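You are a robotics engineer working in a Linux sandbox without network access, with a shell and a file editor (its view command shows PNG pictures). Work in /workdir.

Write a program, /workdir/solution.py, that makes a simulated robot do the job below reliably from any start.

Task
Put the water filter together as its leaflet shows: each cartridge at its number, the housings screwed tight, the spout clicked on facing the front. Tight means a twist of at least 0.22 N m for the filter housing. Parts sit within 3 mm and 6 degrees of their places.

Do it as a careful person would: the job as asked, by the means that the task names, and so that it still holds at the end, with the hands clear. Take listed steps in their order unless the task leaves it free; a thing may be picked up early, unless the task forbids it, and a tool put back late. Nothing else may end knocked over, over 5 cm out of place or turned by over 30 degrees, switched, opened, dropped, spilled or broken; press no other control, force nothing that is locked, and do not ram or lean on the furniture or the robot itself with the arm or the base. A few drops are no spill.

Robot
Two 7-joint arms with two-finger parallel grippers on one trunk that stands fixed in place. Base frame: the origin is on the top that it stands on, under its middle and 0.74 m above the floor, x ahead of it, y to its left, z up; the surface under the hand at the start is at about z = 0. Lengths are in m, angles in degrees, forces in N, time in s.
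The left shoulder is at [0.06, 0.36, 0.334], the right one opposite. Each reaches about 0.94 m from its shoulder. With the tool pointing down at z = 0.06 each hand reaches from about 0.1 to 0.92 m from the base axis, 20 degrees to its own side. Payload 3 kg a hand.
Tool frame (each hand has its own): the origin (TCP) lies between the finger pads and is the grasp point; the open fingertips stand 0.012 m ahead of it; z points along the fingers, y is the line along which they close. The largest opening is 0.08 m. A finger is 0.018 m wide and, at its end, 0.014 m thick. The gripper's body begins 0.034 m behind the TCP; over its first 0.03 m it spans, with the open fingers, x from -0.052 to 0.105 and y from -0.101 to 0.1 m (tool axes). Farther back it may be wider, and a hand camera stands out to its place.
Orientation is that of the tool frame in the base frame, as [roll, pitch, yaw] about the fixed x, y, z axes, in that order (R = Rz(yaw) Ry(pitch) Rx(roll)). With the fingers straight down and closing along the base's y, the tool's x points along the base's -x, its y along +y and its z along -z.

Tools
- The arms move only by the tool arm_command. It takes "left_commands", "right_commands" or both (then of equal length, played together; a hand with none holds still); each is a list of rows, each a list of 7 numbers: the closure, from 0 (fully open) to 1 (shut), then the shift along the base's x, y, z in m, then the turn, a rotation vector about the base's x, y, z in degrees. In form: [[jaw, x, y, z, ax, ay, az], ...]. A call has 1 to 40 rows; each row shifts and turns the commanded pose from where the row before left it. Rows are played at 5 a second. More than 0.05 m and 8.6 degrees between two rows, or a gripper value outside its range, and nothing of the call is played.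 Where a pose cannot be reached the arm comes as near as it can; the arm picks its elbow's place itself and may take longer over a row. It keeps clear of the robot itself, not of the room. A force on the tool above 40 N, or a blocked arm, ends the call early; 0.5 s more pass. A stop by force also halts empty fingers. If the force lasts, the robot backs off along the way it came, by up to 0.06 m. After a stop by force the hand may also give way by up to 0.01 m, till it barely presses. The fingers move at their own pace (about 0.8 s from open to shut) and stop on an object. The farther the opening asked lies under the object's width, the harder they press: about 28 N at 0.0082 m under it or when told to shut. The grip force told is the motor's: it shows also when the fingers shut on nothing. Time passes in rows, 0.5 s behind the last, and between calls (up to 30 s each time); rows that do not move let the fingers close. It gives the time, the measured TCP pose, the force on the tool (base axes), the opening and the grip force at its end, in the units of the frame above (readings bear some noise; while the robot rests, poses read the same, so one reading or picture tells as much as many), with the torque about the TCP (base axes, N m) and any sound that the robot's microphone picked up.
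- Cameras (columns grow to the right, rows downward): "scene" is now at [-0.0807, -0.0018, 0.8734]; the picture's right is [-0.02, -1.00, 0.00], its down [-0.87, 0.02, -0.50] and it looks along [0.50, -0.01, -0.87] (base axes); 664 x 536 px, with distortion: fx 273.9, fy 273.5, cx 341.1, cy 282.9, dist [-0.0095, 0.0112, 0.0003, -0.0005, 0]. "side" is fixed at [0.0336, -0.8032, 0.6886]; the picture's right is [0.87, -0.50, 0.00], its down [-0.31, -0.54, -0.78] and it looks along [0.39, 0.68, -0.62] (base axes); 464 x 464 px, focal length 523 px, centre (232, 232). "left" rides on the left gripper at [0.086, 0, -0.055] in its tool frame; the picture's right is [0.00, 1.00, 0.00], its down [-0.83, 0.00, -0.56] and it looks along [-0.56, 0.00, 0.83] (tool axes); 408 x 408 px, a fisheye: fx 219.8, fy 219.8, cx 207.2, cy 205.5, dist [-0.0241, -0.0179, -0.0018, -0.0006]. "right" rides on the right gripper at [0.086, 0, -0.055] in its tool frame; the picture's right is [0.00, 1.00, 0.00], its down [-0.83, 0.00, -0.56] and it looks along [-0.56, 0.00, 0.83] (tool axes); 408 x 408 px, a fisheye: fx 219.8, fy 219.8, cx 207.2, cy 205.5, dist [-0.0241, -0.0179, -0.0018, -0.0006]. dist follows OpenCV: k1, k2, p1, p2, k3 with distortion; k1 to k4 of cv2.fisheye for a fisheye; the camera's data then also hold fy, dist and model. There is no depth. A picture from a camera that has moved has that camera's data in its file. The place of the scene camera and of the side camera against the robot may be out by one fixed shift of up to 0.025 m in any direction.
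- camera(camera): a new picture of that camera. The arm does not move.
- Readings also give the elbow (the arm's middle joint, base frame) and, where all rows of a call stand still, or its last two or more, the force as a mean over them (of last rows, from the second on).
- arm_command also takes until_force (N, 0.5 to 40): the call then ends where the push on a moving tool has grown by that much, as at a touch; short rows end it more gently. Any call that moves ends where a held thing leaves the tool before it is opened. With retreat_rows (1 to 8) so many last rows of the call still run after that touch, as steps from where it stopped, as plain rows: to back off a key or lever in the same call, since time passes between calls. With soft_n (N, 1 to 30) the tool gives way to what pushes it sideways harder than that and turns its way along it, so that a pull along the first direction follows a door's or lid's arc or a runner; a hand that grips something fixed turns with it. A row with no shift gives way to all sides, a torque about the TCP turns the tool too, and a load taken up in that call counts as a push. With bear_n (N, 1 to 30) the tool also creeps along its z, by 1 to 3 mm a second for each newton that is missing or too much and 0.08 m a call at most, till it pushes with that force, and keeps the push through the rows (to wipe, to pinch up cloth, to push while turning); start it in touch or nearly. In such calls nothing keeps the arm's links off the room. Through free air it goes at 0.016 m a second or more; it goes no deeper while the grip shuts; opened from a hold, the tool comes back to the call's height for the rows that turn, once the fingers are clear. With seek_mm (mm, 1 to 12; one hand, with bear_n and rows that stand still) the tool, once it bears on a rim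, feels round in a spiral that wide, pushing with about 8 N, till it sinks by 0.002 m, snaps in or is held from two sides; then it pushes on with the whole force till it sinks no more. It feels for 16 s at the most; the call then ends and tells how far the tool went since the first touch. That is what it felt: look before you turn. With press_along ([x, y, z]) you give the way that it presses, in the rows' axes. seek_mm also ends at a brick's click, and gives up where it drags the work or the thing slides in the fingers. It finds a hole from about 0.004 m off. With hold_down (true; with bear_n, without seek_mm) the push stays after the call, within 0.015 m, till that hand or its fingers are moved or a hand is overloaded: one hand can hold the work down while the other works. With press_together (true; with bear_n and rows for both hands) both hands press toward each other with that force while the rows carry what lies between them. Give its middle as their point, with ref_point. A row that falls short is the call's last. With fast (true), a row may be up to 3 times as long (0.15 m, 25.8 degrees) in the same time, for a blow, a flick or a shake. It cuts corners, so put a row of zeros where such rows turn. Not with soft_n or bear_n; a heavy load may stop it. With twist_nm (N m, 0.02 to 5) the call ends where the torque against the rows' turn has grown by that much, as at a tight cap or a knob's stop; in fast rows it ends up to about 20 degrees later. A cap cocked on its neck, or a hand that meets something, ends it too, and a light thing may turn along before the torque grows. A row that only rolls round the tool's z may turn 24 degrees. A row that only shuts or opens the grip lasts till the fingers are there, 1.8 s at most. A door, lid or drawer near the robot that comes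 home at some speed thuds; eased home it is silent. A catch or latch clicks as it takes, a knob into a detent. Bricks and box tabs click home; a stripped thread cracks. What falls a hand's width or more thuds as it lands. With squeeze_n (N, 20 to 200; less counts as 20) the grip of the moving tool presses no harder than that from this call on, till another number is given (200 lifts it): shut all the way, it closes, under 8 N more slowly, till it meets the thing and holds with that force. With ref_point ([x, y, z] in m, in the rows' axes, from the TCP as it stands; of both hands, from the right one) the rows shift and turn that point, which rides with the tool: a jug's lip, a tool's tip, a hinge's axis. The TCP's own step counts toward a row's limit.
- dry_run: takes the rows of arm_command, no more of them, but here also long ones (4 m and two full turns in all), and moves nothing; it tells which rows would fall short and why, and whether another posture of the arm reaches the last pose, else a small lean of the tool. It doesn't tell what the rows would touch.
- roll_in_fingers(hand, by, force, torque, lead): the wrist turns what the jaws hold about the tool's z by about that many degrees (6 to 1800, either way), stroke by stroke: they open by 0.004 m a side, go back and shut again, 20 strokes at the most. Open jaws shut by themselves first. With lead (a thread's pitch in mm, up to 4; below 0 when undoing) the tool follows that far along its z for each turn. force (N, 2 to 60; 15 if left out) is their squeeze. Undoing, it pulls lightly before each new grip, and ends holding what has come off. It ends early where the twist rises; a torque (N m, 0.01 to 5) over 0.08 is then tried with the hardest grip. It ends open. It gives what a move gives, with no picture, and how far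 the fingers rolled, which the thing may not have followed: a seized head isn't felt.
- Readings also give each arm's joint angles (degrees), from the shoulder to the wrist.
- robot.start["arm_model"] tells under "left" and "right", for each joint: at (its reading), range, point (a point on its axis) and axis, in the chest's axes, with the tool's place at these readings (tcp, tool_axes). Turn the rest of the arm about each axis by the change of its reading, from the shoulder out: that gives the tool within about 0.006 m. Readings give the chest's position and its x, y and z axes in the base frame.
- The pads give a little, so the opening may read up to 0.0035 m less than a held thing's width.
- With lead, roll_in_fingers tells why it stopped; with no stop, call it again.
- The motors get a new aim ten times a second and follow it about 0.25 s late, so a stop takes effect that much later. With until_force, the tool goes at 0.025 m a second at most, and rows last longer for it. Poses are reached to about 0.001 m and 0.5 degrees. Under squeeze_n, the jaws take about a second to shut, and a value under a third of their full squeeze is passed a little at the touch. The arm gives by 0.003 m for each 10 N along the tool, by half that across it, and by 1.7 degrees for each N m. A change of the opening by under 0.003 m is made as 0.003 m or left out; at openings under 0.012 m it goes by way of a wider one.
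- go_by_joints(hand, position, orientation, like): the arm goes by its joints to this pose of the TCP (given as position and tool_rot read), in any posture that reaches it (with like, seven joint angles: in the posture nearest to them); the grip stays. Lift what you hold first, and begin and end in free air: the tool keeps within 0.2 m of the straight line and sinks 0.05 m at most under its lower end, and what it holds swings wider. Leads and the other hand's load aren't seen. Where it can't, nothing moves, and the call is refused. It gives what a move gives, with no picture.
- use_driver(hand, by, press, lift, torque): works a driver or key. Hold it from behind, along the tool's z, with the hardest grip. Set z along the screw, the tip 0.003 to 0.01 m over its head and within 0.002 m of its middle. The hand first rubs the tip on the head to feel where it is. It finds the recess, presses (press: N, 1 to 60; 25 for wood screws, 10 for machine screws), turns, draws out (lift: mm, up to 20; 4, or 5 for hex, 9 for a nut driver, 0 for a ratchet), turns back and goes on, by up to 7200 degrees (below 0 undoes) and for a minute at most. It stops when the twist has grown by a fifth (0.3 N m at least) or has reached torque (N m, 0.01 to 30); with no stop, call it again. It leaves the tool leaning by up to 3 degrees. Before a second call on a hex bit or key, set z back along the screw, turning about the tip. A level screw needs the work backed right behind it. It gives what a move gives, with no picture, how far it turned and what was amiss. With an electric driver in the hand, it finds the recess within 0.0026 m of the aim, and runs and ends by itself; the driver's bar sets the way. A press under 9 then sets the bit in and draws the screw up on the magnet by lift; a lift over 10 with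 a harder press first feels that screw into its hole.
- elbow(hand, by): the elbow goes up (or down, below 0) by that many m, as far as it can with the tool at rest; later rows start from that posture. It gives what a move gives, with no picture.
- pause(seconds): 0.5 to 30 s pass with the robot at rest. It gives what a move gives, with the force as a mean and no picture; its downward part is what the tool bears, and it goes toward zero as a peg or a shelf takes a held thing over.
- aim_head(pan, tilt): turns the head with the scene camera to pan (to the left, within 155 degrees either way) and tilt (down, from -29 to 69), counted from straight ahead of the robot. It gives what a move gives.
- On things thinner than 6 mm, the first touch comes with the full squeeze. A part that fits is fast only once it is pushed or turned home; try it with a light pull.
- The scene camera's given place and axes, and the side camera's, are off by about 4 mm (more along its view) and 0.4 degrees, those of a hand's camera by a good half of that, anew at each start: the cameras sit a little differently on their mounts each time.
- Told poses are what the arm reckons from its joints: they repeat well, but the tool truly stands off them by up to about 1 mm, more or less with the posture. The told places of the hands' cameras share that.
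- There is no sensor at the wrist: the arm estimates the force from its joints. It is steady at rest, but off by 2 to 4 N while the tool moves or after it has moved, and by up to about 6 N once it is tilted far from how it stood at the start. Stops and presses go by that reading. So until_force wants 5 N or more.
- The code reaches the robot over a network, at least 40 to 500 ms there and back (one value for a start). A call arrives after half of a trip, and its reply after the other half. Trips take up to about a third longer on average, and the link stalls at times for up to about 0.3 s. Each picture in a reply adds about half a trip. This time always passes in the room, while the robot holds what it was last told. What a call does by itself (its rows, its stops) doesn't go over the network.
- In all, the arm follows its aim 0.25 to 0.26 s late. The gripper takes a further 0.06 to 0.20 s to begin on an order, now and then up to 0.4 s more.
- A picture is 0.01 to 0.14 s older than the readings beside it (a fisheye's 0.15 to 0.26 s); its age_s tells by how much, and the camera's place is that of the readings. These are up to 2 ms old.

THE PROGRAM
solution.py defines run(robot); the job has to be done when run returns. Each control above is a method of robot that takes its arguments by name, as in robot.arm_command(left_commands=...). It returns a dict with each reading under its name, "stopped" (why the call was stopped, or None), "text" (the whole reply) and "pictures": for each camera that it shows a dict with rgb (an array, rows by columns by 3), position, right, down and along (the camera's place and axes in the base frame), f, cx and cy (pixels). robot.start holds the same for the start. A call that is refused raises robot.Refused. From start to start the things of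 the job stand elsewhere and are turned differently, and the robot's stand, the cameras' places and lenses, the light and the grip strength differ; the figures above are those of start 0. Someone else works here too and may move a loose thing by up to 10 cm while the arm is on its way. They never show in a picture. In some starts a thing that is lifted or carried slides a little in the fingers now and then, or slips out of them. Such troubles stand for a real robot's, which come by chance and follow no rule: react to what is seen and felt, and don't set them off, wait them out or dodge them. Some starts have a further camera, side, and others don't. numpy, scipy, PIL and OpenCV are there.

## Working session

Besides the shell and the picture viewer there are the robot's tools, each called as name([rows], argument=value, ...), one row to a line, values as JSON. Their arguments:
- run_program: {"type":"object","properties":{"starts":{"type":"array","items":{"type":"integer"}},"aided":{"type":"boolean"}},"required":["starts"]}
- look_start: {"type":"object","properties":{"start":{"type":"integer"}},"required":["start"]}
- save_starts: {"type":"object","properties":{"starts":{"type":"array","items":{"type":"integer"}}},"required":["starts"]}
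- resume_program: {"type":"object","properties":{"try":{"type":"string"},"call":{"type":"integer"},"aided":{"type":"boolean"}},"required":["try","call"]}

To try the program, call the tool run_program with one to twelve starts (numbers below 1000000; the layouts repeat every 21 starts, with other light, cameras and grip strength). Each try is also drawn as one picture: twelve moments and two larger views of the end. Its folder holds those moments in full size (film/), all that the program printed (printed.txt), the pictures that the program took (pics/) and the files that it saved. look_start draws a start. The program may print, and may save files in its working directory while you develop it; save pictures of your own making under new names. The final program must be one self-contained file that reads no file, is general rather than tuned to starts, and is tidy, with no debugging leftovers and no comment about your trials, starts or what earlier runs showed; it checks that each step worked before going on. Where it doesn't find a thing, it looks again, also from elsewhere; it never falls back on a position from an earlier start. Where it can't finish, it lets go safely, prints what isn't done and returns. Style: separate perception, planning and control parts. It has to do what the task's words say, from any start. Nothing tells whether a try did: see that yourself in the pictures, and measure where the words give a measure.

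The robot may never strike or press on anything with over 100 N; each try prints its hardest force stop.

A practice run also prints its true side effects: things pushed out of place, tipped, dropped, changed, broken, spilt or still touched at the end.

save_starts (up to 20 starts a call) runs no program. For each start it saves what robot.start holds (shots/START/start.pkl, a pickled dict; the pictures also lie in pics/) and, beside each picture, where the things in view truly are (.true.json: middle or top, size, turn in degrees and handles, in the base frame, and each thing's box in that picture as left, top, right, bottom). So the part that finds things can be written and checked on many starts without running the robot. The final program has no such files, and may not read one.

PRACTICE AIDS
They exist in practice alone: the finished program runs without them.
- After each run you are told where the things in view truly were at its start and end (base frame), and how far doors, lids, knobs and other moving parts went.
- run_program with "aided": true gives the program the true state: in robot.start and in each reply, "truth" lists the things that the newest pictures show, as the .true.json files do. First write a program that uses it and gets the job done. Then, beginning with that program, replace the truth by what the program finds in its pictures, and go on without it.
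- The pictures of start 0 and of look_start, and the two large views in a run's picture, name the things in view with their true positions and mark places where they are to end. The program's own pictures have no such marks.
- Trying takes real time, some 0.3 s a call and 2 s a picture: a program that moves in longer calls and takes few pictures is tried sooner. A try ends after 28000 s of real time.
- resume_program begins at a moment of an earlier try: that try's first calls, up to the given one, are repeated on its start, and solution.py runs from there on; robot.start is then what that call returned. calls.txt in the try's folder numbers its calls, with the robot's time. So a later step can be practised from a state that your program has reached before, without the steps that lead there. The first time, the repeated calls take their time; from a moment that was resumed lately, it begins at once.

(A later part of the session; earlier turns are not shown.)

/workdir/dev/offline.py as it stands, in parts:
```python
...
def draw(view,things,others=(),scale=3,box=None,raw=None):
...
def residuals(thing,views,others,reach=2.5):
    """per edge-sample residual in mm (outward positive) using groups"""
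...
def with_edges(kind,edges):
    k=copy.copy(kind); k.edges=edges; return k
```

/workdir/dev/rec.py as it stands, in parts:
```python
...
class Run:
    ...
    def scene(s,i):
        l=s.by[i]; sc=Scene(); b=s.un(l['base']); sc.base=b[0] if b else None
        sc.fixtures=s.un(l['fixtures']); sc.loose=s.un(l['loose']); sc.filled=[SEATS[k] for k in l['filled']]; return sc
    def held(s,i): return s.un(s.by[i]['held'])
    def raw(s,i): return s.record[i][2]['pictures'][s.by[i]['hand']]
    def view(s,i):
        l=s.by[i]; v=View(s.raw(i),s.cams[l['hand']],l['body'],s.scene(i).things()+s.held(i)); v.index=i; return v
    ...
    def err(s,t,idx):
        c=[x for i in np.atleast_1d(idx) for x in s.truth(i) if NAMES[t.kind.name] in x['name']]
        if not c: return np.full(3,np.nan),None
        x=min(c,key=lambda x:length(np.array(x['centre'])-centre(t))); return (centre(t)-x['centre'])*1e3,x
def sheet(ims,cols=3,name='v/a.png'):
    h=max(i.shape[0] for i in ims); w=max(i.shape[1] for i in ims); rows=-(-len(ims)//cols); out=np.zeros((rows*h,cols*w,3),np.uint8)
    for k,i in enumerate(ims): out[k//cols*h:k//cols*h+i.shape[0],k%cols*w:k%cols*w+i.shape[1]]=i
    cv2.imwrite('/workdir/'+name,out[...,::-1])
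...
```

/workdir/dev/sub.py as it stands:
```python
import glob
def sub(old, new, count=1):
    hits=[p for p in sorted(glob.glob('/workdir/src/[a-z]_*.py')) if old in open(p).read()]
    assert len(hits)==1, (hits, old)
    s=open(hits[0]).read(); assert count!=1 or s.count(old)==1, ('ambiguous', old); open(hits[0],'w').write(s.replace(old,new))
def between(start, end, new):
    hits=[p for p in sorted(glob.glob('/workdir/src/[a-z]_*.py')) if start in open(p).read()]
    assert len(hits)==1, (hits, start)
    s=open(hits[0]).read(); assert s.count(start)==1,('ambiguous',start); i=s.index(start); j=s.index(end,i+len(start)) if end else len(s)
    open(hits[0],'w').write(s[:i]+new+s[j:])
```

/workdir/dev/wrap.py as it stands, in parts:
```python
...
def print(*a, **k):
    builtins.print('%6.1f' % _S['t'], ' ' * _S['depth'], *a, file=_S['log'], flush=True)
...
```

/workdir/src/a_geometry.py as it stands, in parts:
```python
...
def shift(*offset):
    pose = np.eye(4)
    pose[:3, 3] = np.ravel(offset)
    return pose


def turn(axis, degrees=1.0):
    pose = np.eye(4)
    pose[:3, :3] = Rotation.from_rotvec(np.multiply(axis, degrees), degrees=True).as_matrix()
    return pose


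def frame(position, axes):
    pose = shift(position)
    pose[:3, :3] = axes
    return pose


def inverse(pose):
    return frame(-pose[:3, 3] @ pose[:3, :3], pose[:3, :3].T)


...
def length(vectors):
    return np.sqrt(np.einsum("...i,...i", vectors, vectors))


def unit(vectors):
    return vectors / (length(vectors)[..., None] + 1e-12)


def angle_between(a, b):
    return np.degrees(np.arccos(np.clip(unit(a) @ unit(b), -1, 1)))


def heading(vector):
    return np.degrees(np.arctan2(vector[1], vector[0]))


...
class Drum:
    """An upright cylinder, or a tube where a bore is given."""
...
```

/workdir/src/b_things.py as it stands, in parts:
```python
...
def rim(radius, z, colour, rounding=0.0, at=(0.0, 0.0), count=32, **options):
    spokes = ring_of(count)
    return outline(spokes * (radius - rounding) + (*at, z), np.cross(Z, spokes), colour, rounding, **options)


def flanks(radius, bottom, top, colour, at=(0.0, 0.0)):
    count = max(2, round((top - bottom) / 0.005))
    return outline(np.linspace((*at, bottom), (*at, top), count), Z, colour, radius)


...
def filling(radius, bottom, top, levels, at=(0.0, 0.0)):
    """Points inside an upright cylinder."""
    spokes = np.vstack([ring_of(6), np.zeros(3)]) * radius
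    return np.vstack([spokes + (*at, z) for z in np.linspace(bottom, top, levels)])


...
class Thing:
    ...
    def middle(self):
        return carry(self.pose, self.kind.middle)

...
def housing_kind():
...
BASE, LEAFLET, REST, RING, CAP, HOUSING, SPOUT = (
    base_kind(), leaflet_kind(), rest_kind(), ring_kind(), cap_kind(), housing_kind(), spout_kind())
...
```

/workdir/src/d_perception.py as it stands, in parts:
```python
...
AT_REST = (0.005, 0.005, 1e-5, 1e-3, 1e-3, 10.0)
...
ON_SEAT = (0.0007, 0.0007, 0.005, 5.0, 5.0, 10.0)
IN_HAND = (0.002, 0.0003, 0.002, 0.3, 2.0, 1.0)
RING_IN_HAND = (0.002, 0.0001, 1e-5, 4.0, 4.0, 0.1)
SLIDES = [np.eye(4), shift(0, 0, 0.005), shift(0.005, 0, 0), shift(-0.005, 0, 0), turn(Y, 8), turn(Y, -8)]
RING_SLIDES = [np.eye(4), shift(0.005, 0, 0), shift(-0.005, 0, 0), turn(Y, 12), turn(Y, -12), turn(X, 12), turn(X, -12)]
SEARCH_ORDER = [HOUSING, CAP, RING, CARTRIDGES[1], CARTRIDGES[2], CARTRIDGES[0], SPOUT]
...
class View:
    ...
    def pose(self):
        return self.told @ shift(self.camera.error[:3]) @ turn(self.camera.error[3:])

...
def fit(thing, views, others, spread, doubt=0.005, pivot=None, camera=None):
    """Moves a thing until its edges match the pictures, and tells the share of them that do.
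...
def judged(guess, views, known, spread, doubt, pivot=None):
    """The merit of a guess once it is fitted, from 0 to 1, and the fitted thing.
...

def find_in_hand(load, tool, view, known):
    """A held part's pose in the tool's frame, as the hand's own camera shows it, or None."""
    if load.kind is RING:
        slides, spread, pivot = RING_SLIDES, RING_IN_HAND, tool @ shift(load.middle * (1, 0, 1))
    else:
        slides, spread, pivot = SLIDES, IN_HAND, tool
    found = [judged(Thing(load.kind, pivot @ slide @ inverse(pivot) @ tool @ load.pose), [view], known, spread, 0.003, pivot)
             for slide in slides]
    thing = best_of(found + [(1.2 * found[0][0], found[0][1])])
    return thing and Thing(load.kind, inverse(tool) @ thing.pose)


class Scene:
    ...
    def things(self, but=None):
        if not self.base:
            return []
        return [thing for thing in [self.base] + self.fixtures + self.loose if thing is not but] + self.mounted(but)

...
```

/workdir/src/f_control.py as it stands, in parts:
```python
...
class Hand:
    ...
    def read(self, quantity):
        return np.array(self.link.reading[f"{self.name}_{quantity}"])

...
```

View /workdir/v/a.png

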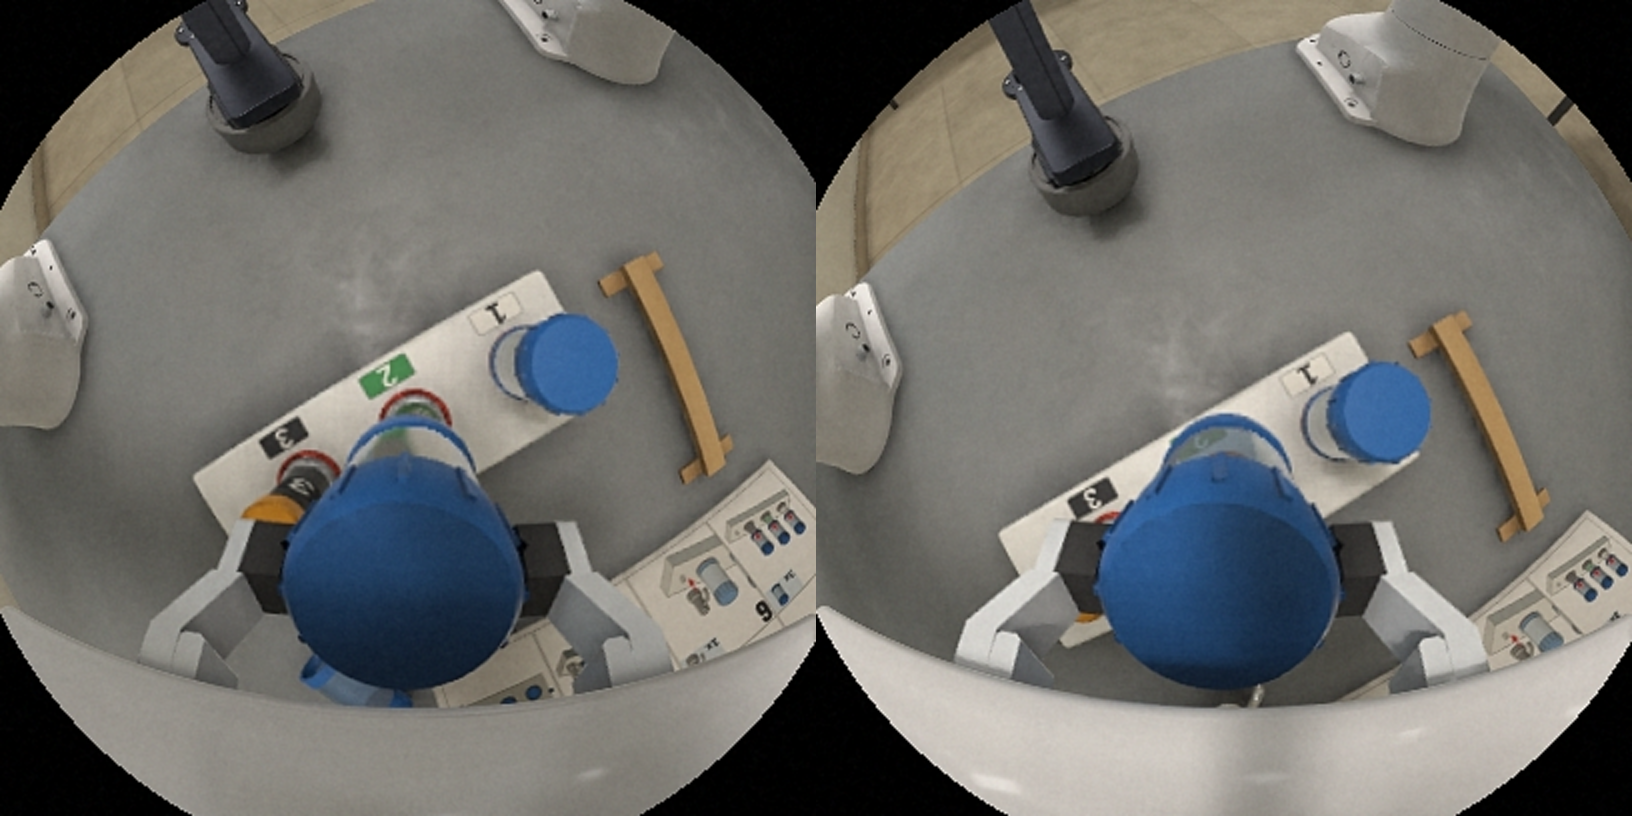

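```bash
cd /workdir && cat > dev/t1.py <<'E'
exec(open('/workdir/dev/rec.py').read())
# calibrate the lower rim of the top band from looks at upright housings (fitted with the old edges)
rows=[]
for path in ['runs/024_start0','runs/024_start1','runs/024_start5']:
    R=Run(path)
    for l in R.looks:
        i=l['index']
        if not l['stack'] or 'housing' not in l['stack'][-1]: continue
        sc=R.scene(i); held=R.held(i); v=R.view(i)
        cands=[t for t in held+sc.loose if t.kind is HOUSING and length(t.middle-v.pose[:3,3])<0.3]
        for t in cands:
            t,s=fit(t,[v],[],(0.002,0.002,0.002,1,1,1) if t in held else AT_REST,0.002)
            e,x=R.err(t,i)
            if x is None or length(e)>2.5 or abs(t.lean-x['tilt'])>2: continue
            out=[]
            for r,z in ((0.026,0.074),(0.025,0.074),(0.026,0.078),(0.025,0.070)):
                k=with_edges(HOUSING,rim(r,z,'blue',silhouette=False)); k.solids=[Drum(0.026,0,0.012),Drum(0.0235,0,0.104),Drum(r,z,0.1)]
                res=residuals(Thing(k,t.pose),[v],[],6)
                res=res[res[:,1]>0.5]
                out.append('%5.1f(%2d)'%(np.median(res[:,0]) if len(res) else np.nan,len(res)))
            print(path[-6:],i,'held' if t is not None and held else '    ','view angle %.0f'%angle_between(v.pose[:3,3]-t.middle,t.pose[:3,2]),'dist %.2f'%length(t.middle-v.pose[:3,3]),'sup %.2f'%s,*out)
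E
OPENBLAS_NUM_THREADS=1 timeout 400 python dev/t1.py
```

```text
start0 303      view angle 19 dist 0.26 sup 0.55  -2.6(18)  -1.6(20)  -2.0(18)  -2.4(20)
start0 303      view angle 79 dist 0.28 sup 0.84  -2.6(16)  -2.4(17)   1.3(17)  -6.4(17)
start0 305      view angle 33 dist 0.16 sup 0.62  -1.5(16)  -0.6(16)  -0.1(16)  -2.0(16)
start0 305      view angle 73 dist 0.17 sup 0.78  -2.5(15)  -2.1(16)   1.2(16)  -1.2( 5)
start0 305      view angle 63 dist 0.29 sup 0.00   nan( 0)   nan( 0)   nan( 0)   nan( 0)
start0 309 held view angle 41 dist 0.12 sup 0.79  -1.6( 9)  -1.0(15)  -0.9(13)  -0.5(10)
start0 309 held view angle 79 dist 0.28 sup 0.79  -2.8(16)  -2.5(16)   1.1(17)  -6.4(17)
start0 312 held view angle 42 dist 0.12 sup 0.75  -1.7(13)  -0.9(14)  -0.3(15)  -0.2(12)
start0 314 held view angle 44 dist 0.13 sup 0.68  -0.7(14)   0.1(13)   1.3(13)  -0.6(14)
start0 421      view angle 57 dist 0.30 sup 0.83  -2.2(17)  -1.4(17)   0.2(17)  -4.6(17)
start0 423      view angle 69 dist 0.15 sup 0.82  -2.2(16)  -1.8(17)   1.3(18)  -0.9( 5)
start0 423      view angle 66 dist 0.28 sup 0.68   nan( 0)   nan( 0)   nan( 0)   nan( 0)
start0 427 held view angle 82 dist 0.10 sup 0.74  -1.8(20)  -1.9(18)   1.8(18)   nan( 0)
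start0 431 held view angle 83 dist 0.10 sup 0.63  -1.5(23)  -1.5(22)   0.1( 9)   2.0( 5)
start0 431 held view angle 46 dist 0.26 sup 0.00   nan( 0)   nan( 0)   nan( 0)   nan( 0)
start0 433 held view angle 83 dist 0.10 sup 0.66  -1.6(21)  -1.6(24)   1.8(12)   2.0( 5)
start0 433 held view angle 47 dist 0.25 sup 0.00   nan( 0)   nan( 0)   nan( 0)   nan( 0)
start0 490      view angle 32 dist 0.26 sup 0.65  -1.7(17)  -0.8(17)  -0.5(17)  -1.7(17)
start0 492      view angle 44 dist 0.16 sup 0.74  -1.7(16)  -0.9(16)   0.1(16)  -2.2(14)
start0 496 held view angle 54 dist 0.12 sup 0.86  -1.5(16)  -0.8(17)   1.1(15)  -0.8( 7)
start0 499 held view angle 54 dist 0.12 sup 0.86  -1.3(16)  -0.6(16)   1.2(16)  -1.3( 6)
start0 501 held view angle 53 dist 0.12 sup 0.81  -1.6(16)  -1.0(16)   1.0(15)  -0.5( 6)
start1 355      view angle 19 dist 0.26 sup 0.64  -2.4(21)  -1.6(20)  -1.8(19)  -2.4(21)
start1 357      view angle 54 dist 0.21 sup 0.77  -2.1(17)  -1.3(18)   0.1(17)  -4.2(15)
start1 357      view angle 32 dist 0.16 sup 0.55  -1.7(17)  -0.7(17)  -0.5(17)  -1.9(16)
start1 361 held view angle 42 dist 0.13 sup 0.67  -1.7(17)  -0.8(15)  -0.2(13)  -0.3(15)
start1 365 held view angle 43 dist 0.13 sup 0.72  -1.7(16)  -1.0(16)   0.7(16)  -1.9( 9)
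start1 367 held view angle 41 dist 0.13 sup 0.81  -2.4(10)  -1.8(16)  -0.8(16)  -1.6( 7)
start1 568      view angle 19 dist 0.26 sup 0.64  -2.1(20)  -1.2(19)  -1.2(19)  -1.9(21)
start1 570      view angle 33 dist 0.16 sup 0.61  -1.6(16)  -0.6(16)  -0.1(16)  -2.1(16)
start1 574 held view angle 41 dist 0.13 sup 0.71  -1.3(12)  -1.4(15)  -0.9(15)  -0.5( 8)
start1 577 held view angle 41 dist 0.12 sup 0.69  -2.6(13)  -1.8(16)  -0.6(15)  -1.0(10)
start1 579 held view angle 41 dist 0.12 sup 0.65  -2.4(12)  -1.8(16)  -0.7(15)  -1.1( 8)
start5 303      view angle 19 dist 0.26 sup 0.57  -1.4(20)  -0.4(18)  -0.6(19)  -1.2(20)
start5 303      view angle 12 dist 0.25 sup 0.58  -1.5(18)  -1.4(19)  -1.5(19)  -1.5(19)
start5 305      view angle 142 dist 0.27 sup 0.47   0.6(25)   1.0(24)   2.5(28)   0.6(24)
start5 305      view angle 32 dist 0.16 sup 0.55  -1.5(16)  -0.6(16)  -0.2(16)  -2.0(16)
start5 305      view angle 21 dist 0.14 sup 0.50  -1.2(15)  -0.1(15)  -0.6(15)  -1.0(16)
start5 309 held view angle 40 dist 0.13 sup 0.78  -1.8(12)  -1.6(18)  -0.6(17)  -1.6(11)
start5 309 held view angle 11 dist 0.25 sup 0.57  -1.0(18)  -1.1(18)  -1.3(18)  -1.3(18)
start5 312 held view angle 42 dist 0.13 sup 0.76  -1.1(17)  -0.2(17)   0.6(16)  -0.5(14)
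start5 314 held view angle 42 dist 0.13 sup 0.73  -1.2(15)  -0.2(16)   0.7(16)  -0.5(14)
start5 418      view angle 7 dist 0.28 sup 0.68   0.6(11)   1.3(12)   0.6(13)   1.3(12)
start5 420      view angle 9 dist 0.17 sup 0.42  -0.3( 8)   0.5( 9)  -0.5( 9)   0.5( 9)
start5 424 held view angle 20 dist 0.14 sup 0.61  -1.1(15)  -0.0(14)  -0.4(13)  -0.9(15)
start5 428 held view angle 20 dist 0.13 sup 0.49  -1.7(16)  -0.7(14)  -0.9(13)  -1.2(15)
```

```bash
cd /workdir && python - <<'E'
exec(open('/workdir/dev/sub.py').read())
between('def housing_kind():','    colours = [("blue", filling(0.02','''def housing_kind():
    radius, height = 0.026, 0.104
    solids = [Drum(radius, 0, 0.012), Drum(0.0235, 0, height), Drum(0.025, 0.076, 0.1)]
    edges = [rim(radius, 0, "blue"), flanks(radius, 0.002, 0.01, "blue"), rim(0.025, 0.076, "blue", silhouette=False),
             flanks(radius, 0.079, 0.097, "blue"), rim(radius, 0.1, "blue"), rim(0.022, height, "blue")]
''')
E
cat > dev/t1.py <<'E'
exec(open('/workdir/dev/rec.py').read())
groups=dict(foot=rim(0.026, 0, "blue"),footflank=flanks(0.026, 0.002, 0.01, "blue"),band=rim(0.025, 0.076, "blue", silhouette=False),flank=flanks(0.026, 0.079, 0.097, "blue"),top=rim(0.026, 0.1, "blue"),top2=rim(0.022, 0.104, "blue"))
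print(list(groups)); ims=[]
for path in ['runs/024_start0','runs/024_start1','runs/024_start5']:
    R=Run(path)
    for l in R.looks:
        i=l['index']
        if not l['stack'] or 'housing' not in l['stack'][-1]: continue
        sc=R.scene(i); held=R.held(i); v=R.view(i)
        cands=[t for t in (held or sc.loose) if t.kind is HOUSING and length(t.middle-v.pose[:3,3])<0.2]
        for t in cands:
            t,s=fit(t,[v],[],(0.002,0.002,0.002,2,2,2) if t in held else AT_REST,0.002)
            e,x=R.err(t,i)
            if x is None or length(e)>3.5: continue
            out=[]
            for g in groups.values():
                res=residuals(Thing(with_edges(HOUSING,g),t.pose),[v],[],5)
                res=res[res[:,1]>0.5]
                out.append('%5.1f(%2d)'%(np.median(res[:,0]) if len(res) else np.nan,len(res)))
            print(path[-6:],i,'held' if held else '    ','va %3.0f'%angle_between(v.pose[:3,3]-t.middle,t.pose[:3,2]),'sup %.2f'%s,*out,e.round(1),'lean %.1f'%t.lean,x['tilt'])
            if (path[-1],i) in (('0',427),('0',496),('5',428),('5',312)): ims.append(draw(v,[t],scale=3,box=(t.middle[None],110),raw=R.raw(i)['rgb']))
sheet(ims,2)
E
OPENBLAS_NUM_THREADS=1 timeout 400 python dev/t1.py
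```

```text
['foot', 'footflank', 'band', 'flank', 'top', 'top2']
start0 305      va  33 sup 0.52  -0.5(16)   0.5( 4)   0.0(16)  -0.5( 8)  -0.3(23)  -0.4(13) [ 0.6 -0.9 -0. ] lean 0.0 0
start0 305      va  73 sup 0.64   0.0(16)  -0.3( 4)  -0.2(16)  -0.6( 8)   0.1( 8)  -0.1(32) [ 0.8 -1.1 -0. ] lean 90.0 90
start0 309 held va  42 sup 0.57   0.0(16)  -0.0( 4)   0.0(15)  -0.0( 8)   0.0(11)  -0.0(13) [ 0.4 -1.  -0.5] lean 0.6 0
start0 312 held va  42 sup 0.55   0.0(16)  -0.2( 4)   0.1(15)  -0.3( 8)  -0.1(10)  -0.0(13) [ 0.7 -0.2 -0.1] lean 0.7 0
start0 314 held va  42 sup 0.52  -0.1(16)  -0.1( 4)  -0.0(15)  -0.3( 8)  -0.0(10)  -0.0(13) [ 0.6 -0.3  0.1] lean 1.0 1
start0 423      va  69 sup 0.69   0.1(17)   0.1( 4)  -0.0(18)  -0.3( 8)  -0.1(10)   0.0(32) [-0.5 -0.1 -0. ] lean 90.0 90
start0 427 held va  82 sup 0.56   0.0(17)  -0.1( 4)   0.1(16)   0.3( 5)  -0.4( 8)   0.0(13) [-0.5  0.6 -0.1] lean 89.8 90Traceback (most recent call last):
  File "/workdir/dev/t1.py", line 21, in <module>
    if (path[-1],i) in (('0',427),('0',496),('5',428),('5',312)): ims.append(draw(v,[t],scale=3,box=(t.middle[None],110),raw=R.raw(i)['rgb']))
                                                                             ~~~~^^^^^^^^^^^^^^^^^^^^^^^^^^^^^^^^^^^^^^^^^^^^^^^^^^^^^^^^^^^^
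  File "<string>", line 30, in draw
IndexError: index 1 is out of bounds for axis 0 with size 1
```

View /workdir/v/a.png

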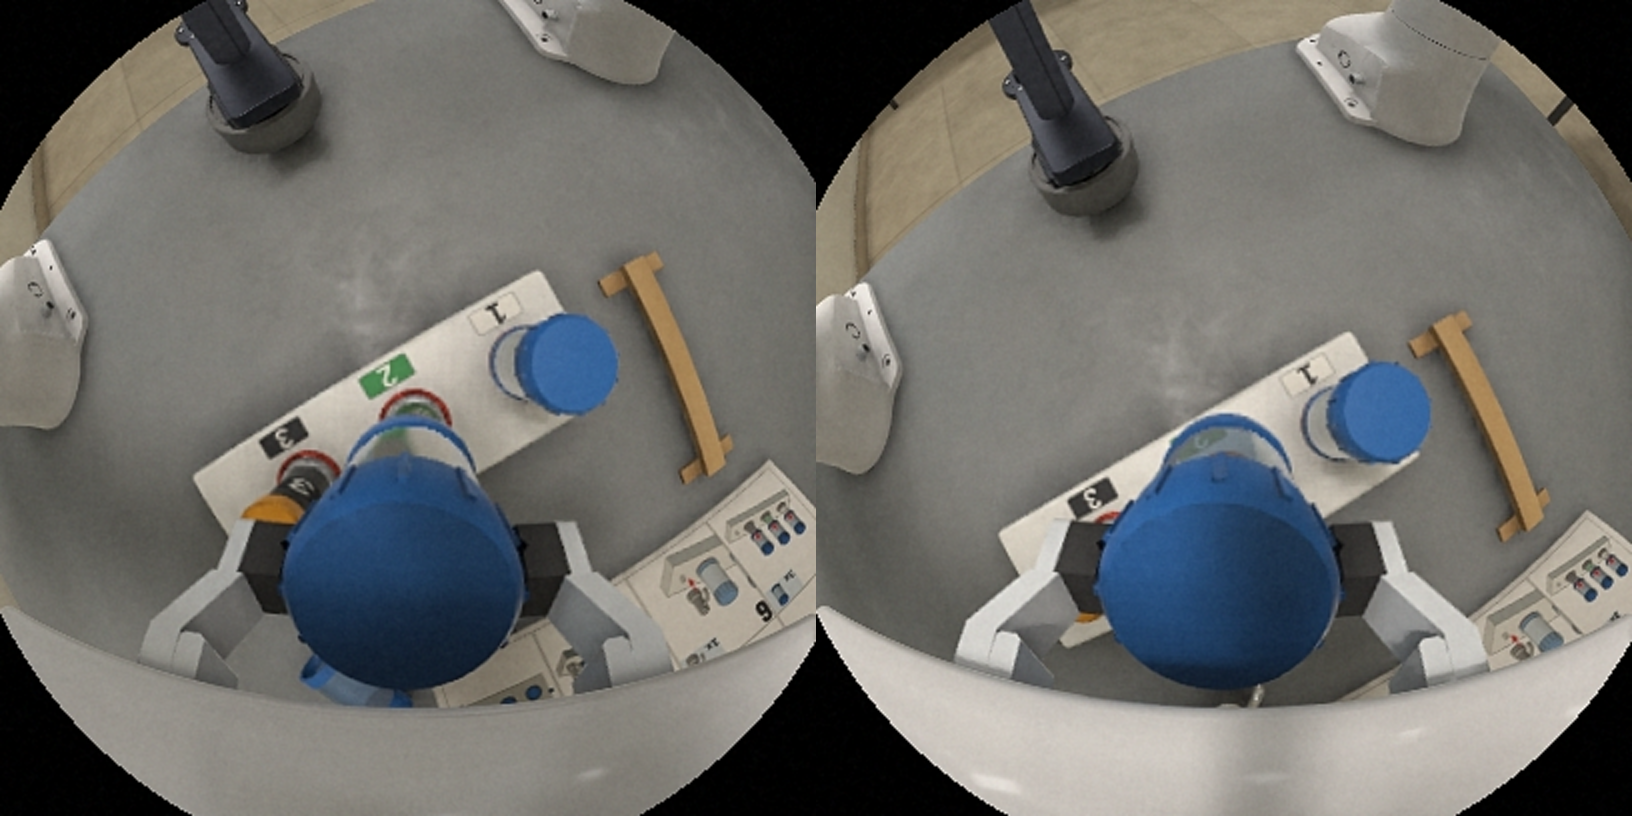

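```bash
cd /workdir && sed -i 's/box=(t.middle\[None\],110)/box=(t.middle,110)/' dev/t1.py && OPENBLAS_NUM_THREADS=1 timeout 400 python dev/t1.py | tail -22
```

```text
start0 431 held va  82 sup 0.42   0.0(14)  -0.2( 3)   0.1(13)  -0.8( 5)  -0.2( 6)   0.0(11) [ 0.4  0.1 -0.4] lean 0.4 1
start0 433 held va  82 sup 0.43  -0.0(15)  -0.0( 3)  -0.0(14)  -0.8( 5)  -0.6( 8)   0.0(11) [ 0.6  0.8 -0.2] lean 0.2 1
start0 492      va  44 sup 0.58   0.0(16)   0.2( 4)   0.0(16)  -0.8( 8)  -0.6(12)   0.1(12) [-0.4  0.2 -0. ] lean 0.0 0
start0 496 held va  53 sup 0.62   0.0(16)  -0.1( 4)   0.0(17)  -0.2( 6)  -0.3( 8)   0.0(15) [-0.5 -0.1 -0.3] lean 0.2 0
start0 499 held va  53 sup 0.63   0.0(16)  -0.3( 4)   0.0(16)  -0.4( 6)  -0.3( 8)   0.0(15) [-0.5  0.1  0.3] lean 0.6 1
start0 501 held va  53 sup 0.61   0.0(16)  -0.2( 4)   0.0(17)  -0.3( 6)  -0.4( 8)   0.1(15) [-0.9  0.6  0.2] lean 0.6 1
start1 357      va  32 sup 0.48  -0.5(16)   0.3( 4)  -0.1(17)  -0.6( 8)  -0.7(22)  -0.5(12) [-0.6  0.3 -0. ] lean 0.0 0
start1 361 held va  43 sup 0.52  -0.0(16)  -0.4( 4)  -0.0(14)  -0.2( 7)  -0.0( 9)   0.1(13) [-1.2  0.9 -0.4] lean 0.0 0
start1 365 held va  43 sup 0.58   0.0(16)   0.1( 4)  -0.1(16)   0.6( 7)   0.2(10)   0.0(13) [-0.8  0.1 -0. ] lean 1.0 1
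start1 367 held va  42 sup 0.58   0.1(16)   0.1( 4)  -0.1(16)   0.6( 7)   0.4(10)   0.0(13) [-1.   0.7 -0.9] lean 1.0 1
start1 570      va  33 sup 0.52  -0.1(16)   0.7( 4)   0.0(16)  -0.6( 8)  -0.4(23)  -0.1(13) [-0.7  0.2  0. ] lean 0.0 0
start1 574 held va  42 sup 0.50  -0.0(16)  -0.1( 4)   0.1(17)   0.3( 7)  -0.0(12)   0.0(12) [-0.6  0.3 -0.6] lean 0.3 0
start1 577 held va  42 sup 0.49   0.0(13)   0.1( 4)  -0.0(17)   0.5( 8)   0.1(11)  -0.0(13) [-1.2  0.  -0.2] lean 0.6 1
start1 579 held va  42 sup 0.49   0.1(14)   0.2( 4)  -0.0(17)   0.3( 8)   0.3( 8)  -0.1(13) [-1.1  0.6 -0.2] lean 0.5 0
start5 305      va  32 sup 0.46  -0.3(16)   0.4( 4)   0.1(16)  -0.2( 8)   0.0(19)   0.0(10) [-0.9  0.  -0. ] lean 0.0 0
start5 305      va  21 sup 0.39  -0.0(16)   0.7( 4)   0.2(14)  -0.7( 8)  -0.8(25)   0.0(13) [-0.5  0.3 -0. ] lean 0.0 0
start5 309 held va  42 sup 0.59  -0.0(16)   0.0( 4)  -0.0(17)   0.2( 7)   0.0(12)  -0.0(13) [-0.1  0.5 -0.6] lean 0.1 0
start5 312 held va  41 sup 0.57  -0.0(16)  -0.3( 4)  -0.1(16)   0.3( 8)   0.1(10)  -0.0(13) [-0.6 -0.8  0.8] lean 0.7 0
start5 314 held va  41 sup 0.55  -0.1(16)  -0.2( 4)  -0.1(15)   0.3( 8)   0.0(10)  -0.0(13) [-0.9 -0.6  0.6] lean 1.1 1
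start5 420      va   9 sup 0.26   0.1(11)   nan( 0)   0.7(10)   nan( 0)  -1.0(33)   1.1( 3) [-0.2 -0.5 -0. ] lean 0.0 0
start5 424 held va  20 sup 0.45  -0.0(15)   0.7( 4)   0.0(13)  -0.3( 8)  -0.4(25)   0.1(13) [-0.4  0.3  0.1] lean 0.1 0
start5 428 held va  20 sup 0.41   0.1(15)   0.3( 4)  -0.1(13)   0.1( 8)  -0.6(23)   0.1( 8) [0.  0.1 0.3] lean 0.6 0
```

View /workdir/v/a.png

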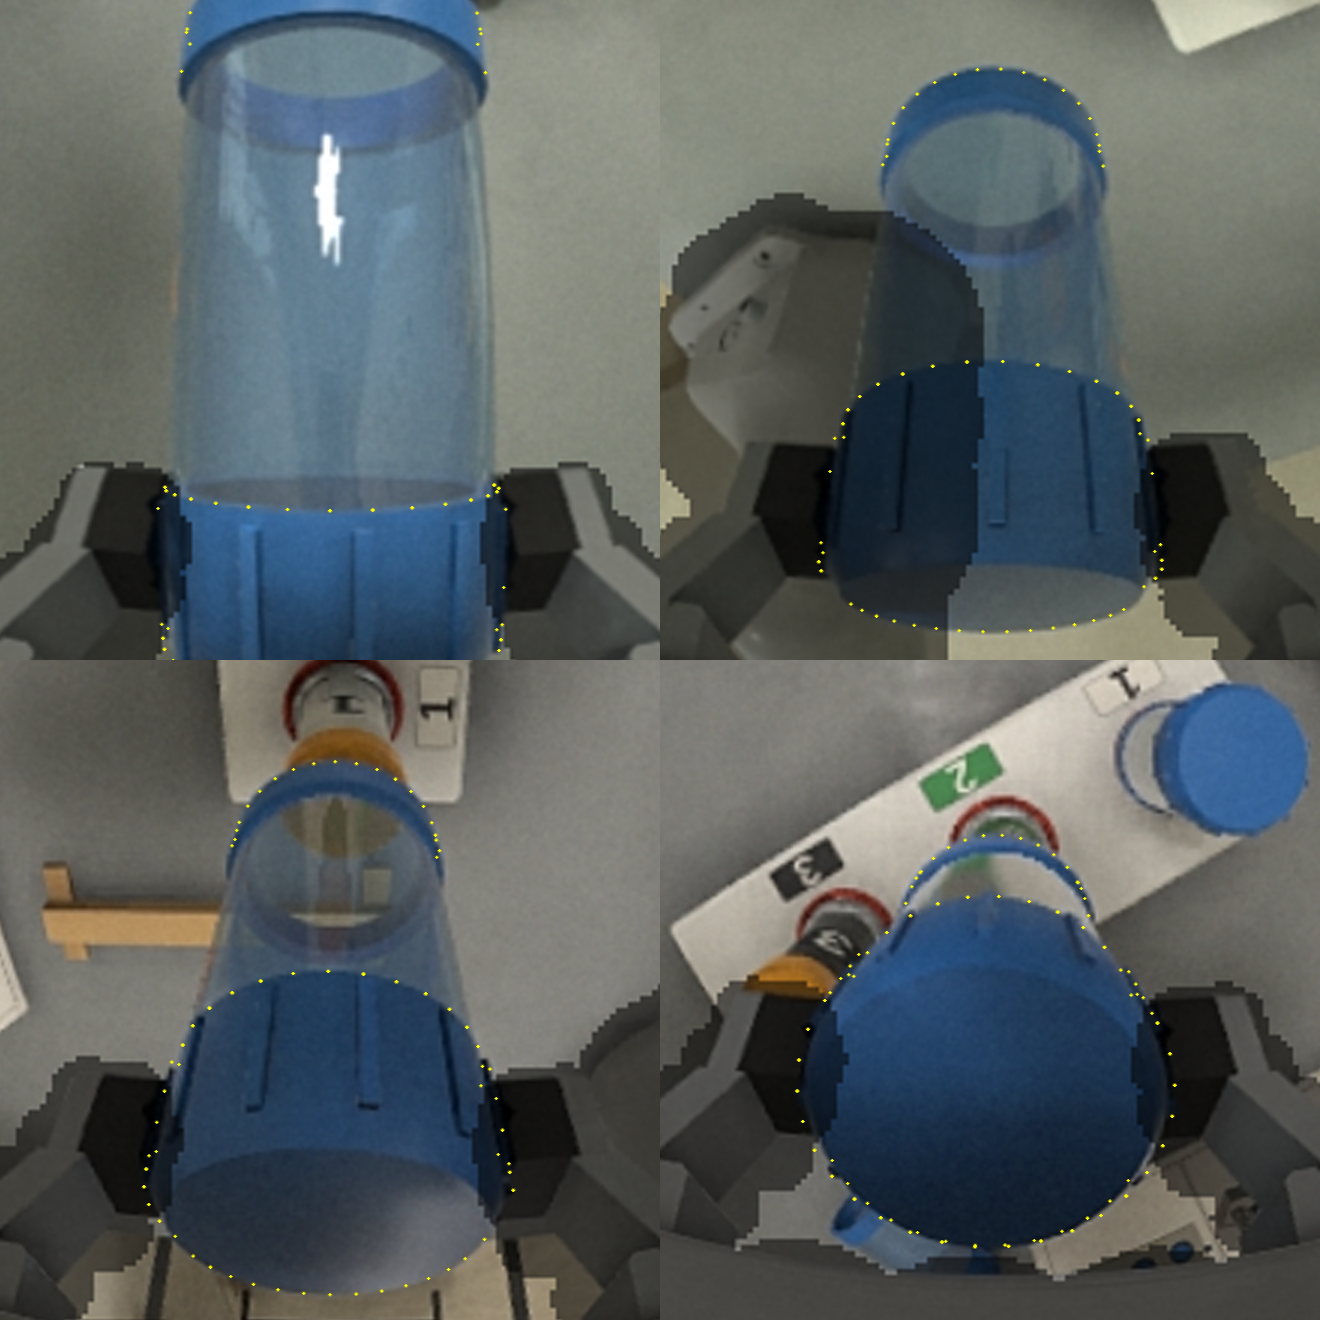

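```bash
cd /workdir && python - <<'E'
exec(open('/workdir/dev/sub.py').read())
between('def housing_kind():','    colours = [("blue", filling(0.02','''def housing_kind():
    radius, band, height = 0.026, 0.025, 0.104
    solids = [Drum(radius, 0, 0.012), Drum(0.0235, 0, height), Drum(band, 0.076, 0.1)]
    edges = [rim(radius, 0, "blue"), flanks(radius, 0.002, 0.01, "blue"), flanks(band, 0.079, 0.097, "blue"),
             rim(band, 0.076, "blue", sides=(1,), silhouette=False), rim(band, 0.1, "blue"), rim(0.022, height, "blue")]
''')
sub('''IN_HAND = (0.002, 0.0003, 0.002, 0.3, 2.0, 1.0)''','''IN_HAND = (0.002, 0.0003, 0.002, 0.3, 2.0, 10.0)''')
sub('''SLIDES = [np.eye(4), shift(0, 0, 0.005), shift(0.005, 0, 0), shift(-0.005, 0, 0), turn(Y, 8), turn(Y, -8)]
''','''SLIDES = [np.eye(4), shift(0, 0, -0.005), shift(0.005, 0, 0), shift(-0.005, 0, 0), turn(Y, 8), turn(Y, -8)]
''')
between('def find_in_hand(','    found = [judged(Thing(load.kind, pivot','''def find_in_hand(load, tool, view, known):
    """A held part's pose in the tool's frame, as the hand's own camera shows it, or None."""
    if load.kind is RING:
        slides, spread, pivot = RING_SLIDES, RING_IN_HAND, tool @ shift(load.middle * (1, 0, 1))
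    else:
        foot, axis = load.pose[:3, 3], unit(load.pose[:3, 2] * (1, 0, 1))
        slides, spread = SLIDES + ([] if load.kind.symmetric else [turn(Z, 10), turn(Z, -10)]), IN_HAND
        pivot = tool @ frame(foot - axis * (foot @ axis), np.c_[np.cross(Y, axis), Y, axis])
''')
sub('found + [(1.2 * found[0][0], found[0][1])]','found + [(1.3 * found[0][0], found[0][1])]')
E
cat > dev/eval_hand.py <<'E'
exec(open('/workdir/dev/rec.py').read())
# in-hand fits against the truth; usage: eval_hand.py word runs...
word=sys.argv[1]
for path in sys.argv[2:]:
    R=Run(path); load=None
    for l in R.looks:
        i=l['index']; held=R.held(i)
        if not held or word not in held[0].kind.name or not l['stack'] or 'survey' in l['stack'][-1]: load=None; continue
        tool=l['tool']
        if load is None or 'pick_up' in l['stack'][-1]: load=Thing(held[0].kind,inverse(tool)@held[0].pose)
        v=R.view(i); new=find_in_hand(load,tool,v,R.scene(i).things()); t=Thing(load.kind,tool@(new or load).pose); e,x=R.err(t,i)
        m=judged(t,[v],R.scene(i).things(),(1e-5,)*6,0.001)[0]
        print(path[-7:],i,l['stack'][-1][:8],'ok  ' if new else 'NONE','merit %.2f'%m,'err',e.round(1),'lean %.1f'%t.lean,x and x['tilt'],'' if t.kind.symmetric else 'yaw %.1f vs %s'%(heading(t.pose[:2,0]),x and (x['yaw']+270)%360-180))
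        load=new or load
E
OPENBLAS_NUM_THREADS=1 timeout 400 python dev/eval_hand.py housing runs/024_start{0,1,5}; OPENBLAS_NUM_THREADS=1 timeout 400 python dev/eval_hand.py spout runs/024_start0 runs/023_start{0,1,5}
```

```text
_start0 309 pick_up  NONE merit 0.09 err [-0.1 -0.9  0.2] lean 0.0 0 
_start0 312 insert h ok   merit 0.48 err [ 0.5 -0.1 -0.2] lean 0.3 0 
_start0 314 insert h ok   merit 0.47 err [ 0.4 -0.3  0.2] lean 1.0 1 
_start0 427 pick_up  ok   merit 0.56 err [-0.5  0.7 -0.1] lean 89.8 90 
_start0 431 insert h ok   merit 0.47 err [ 0.2 -0.2 -0.3] lean 0.4 1 
_start0 433 insert h ok   merit 0.50 err [ 0.6  0.6 -0.2] lean 0.3 1 
_start0 496 pick_up  ok   merit 0.62 err [-0.2 -0.1 -0.2] lean 0.3 0 
_start0 499 insert h ok   merit 0.62 err [-0.2  0.2  0.5] lean 0.7 1 
_start0 501 insert h ok   merit 0.61 err [-0.6  0.7  0.3] lean 0.7 1 
_start1 361 pick_up  ok   merit 0.40 err [-0.8  0.4 -0.2] lean 0.6 0 
_start1 365 insert h ok   merit 0.48 err [-0.8 -0.1  0.1] lean 0.3 1 
_start1 367 insert h ok   merit 0.50 err [-0.9  0.7 -1. ] lean 0.9 1 
_start1 574 pick_up  NONE merit 0.00 err [-0.2 -0.7  0.3] lean 0.4 0 
_start1 577 insert h ok   merit 0.49 err [-1.  -0.1 -0.2] lean 0.5 1 
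_start1 579 insert h ok   merit 0.49 err [-0.7  0.6 -0.4] lean 0.2 0 
_start1 603 insert h ok   merit 0.25 err [ 0.4 -0.6 -8.5] lean 1.8 0 
_start1 605 insert h ok   merit 0.38 err [-1.2 -1.1 -1.1] lean 0.2 1 
_start1 618 insert h ok   merit 0.35 err [ 0.3 -0.6 -1.3] lean 1.5 2 
_start1 620 insert h ok   merit 0.34 err [0.5 0.2 0.6] lean 0.7 1 
_start1 625 insert h ok   merit 0.44 err [ 0.1  0.6 -0.2] lean 1.6 2 
_start1 627 insert h ok   merit 0.37 err [-0.4  0.3 -0.3] lean 1.3 1 
_start1 651 insert h ok   merit 0.40 err [ 0.5 -0.7  0.7] lean 0.4 0 
_start1 653 insert h ok   merit 0.39 err [-0.4 -0.8  0.2] lean 1.1 1 
_start1 666 insert h ok   merit 0.43 err [-1.3 -0.2 -0.5] lean 0.6 0 
_start1 668 insert h ok   merit 0.39 err [-1.2 -0.1  0.3] lean 1.4 1 
_start1 680 insert h ok   merit 0.40 err [-0.1  0.9 -0.5] lean 0.3 0 
_start1 682 insert h ok   merit 0.46 err [ 0.3  0.9 -0.1] lean 1.7 2 
_start1 698 set_down ok   merit 0.53 err [-1.3 -0.2 -0.6] lean 0.3 0 
_start5 309 pick_up  ok   merit 0.40 err [ 0.1  0.4 -0.7] lean 0.1 0 
_start5 312 insert h ok   merit 0.51 err [-0.5 -0.8  0.8] lean 0.4 0 
_start5 314 insert h ok   merit 0.50 err [-0.9 -0.7  0.6] lean 0.9 1 
_start5 424 pick_up  ok   merit 0.59 err [-0.5  0.1  0.7] lean 0.3 0 
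_start5 428 insert h ok   merit 0.54 err [0.  0.2 0.6] lean 0.4 0 
_start5 430 insert h ok   merit 0.62 err [-0.4  0.5  1.5] lean 10.9 11 
_start5 450 insert h ok   merit 0.56 err [ 1.1 -1.1  0.7] lean 21.0 22 
_start5 452 insert h ok   merit 0.57 err [ 0.8 -1.4  0.5] lean 21.8 22 
_start5 469 insert h ok   merit 0.57 err [0.4 0.7 0.7] lean 33.1 33 
_start5 474 insert h ok   merit 0.51 err [ 0.6 -1.   0.9] lean 33.4 33 
_start5 476 insert h ok   merit 0.51 err [ 0.9 -0.7  0.1] lean 33.7 34 
_start5 489 insert h NONE merit 0.10 err [ -8.5  -4.7 -11.5] lean 33.6 55 
_start5 491 insert h ok   merit 0.17 err [-5.1 -3.1 -5.6] lean 34.2 47 
_start5 508 insert h ok   merit 0.18 err [ 3.9  2.7 -4.8] lean 43.2 57 
_start5 510 insert h ok   merit 0.52 err [-0.4 -0.1  0.8] lean 57.6 58 
_start5 522 insert h ok   merit 0.63 err [-0.6 -0.2  0.7] lean 70.6 71 
_start5 524 insert h ok   merit 0.63 err [0.1 0.4 0.3] lean 72.2 72 
_start5 537 insert h ok   merit 0.66 err [0.2 0.1 0.9] lean 77.3 77 
_start5 539 insert h ok   merit 0.67 err [0.5 0.1 0.8] lean 77.4 77 
_start5 548 insert h ok   merit 0.68 err [ 1.7 -0.2  0.9] lean 78.2 78 
_start5 550 insert h ok   merit 0.67 err [ 0.9 -0.2  1.4] lean 78.1 78 
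_start5 565 insert h ok   merit 0.59 err [ 0.  -1.4  0.4] lean 87.2 88 
_start5 567 insert h ok   merit 0.57 err [ 0.2 -1.3  0.2] lean 87.5 88 
_start5 579 set_down ok   merit 0.61 err [-0.9  0.5  0.9] lean 89.6 90 
_start0 577 pick_up  ok   merit 0.30 err [-2.7 -2.  -0.3] lean 0.2 1 yaw -32.6 vs -42.0
_start0 580 insert s ok   merit 0.44 err [-0.7  0.5 -0.9] lean 0.4 1 yaw -7.3 vs -7.0
_start0 582 insert s ok   merit 0.49 err [-0.4  0.3 -0.3] lean 0.4 1 yaw -6.7 vs -7.0
```

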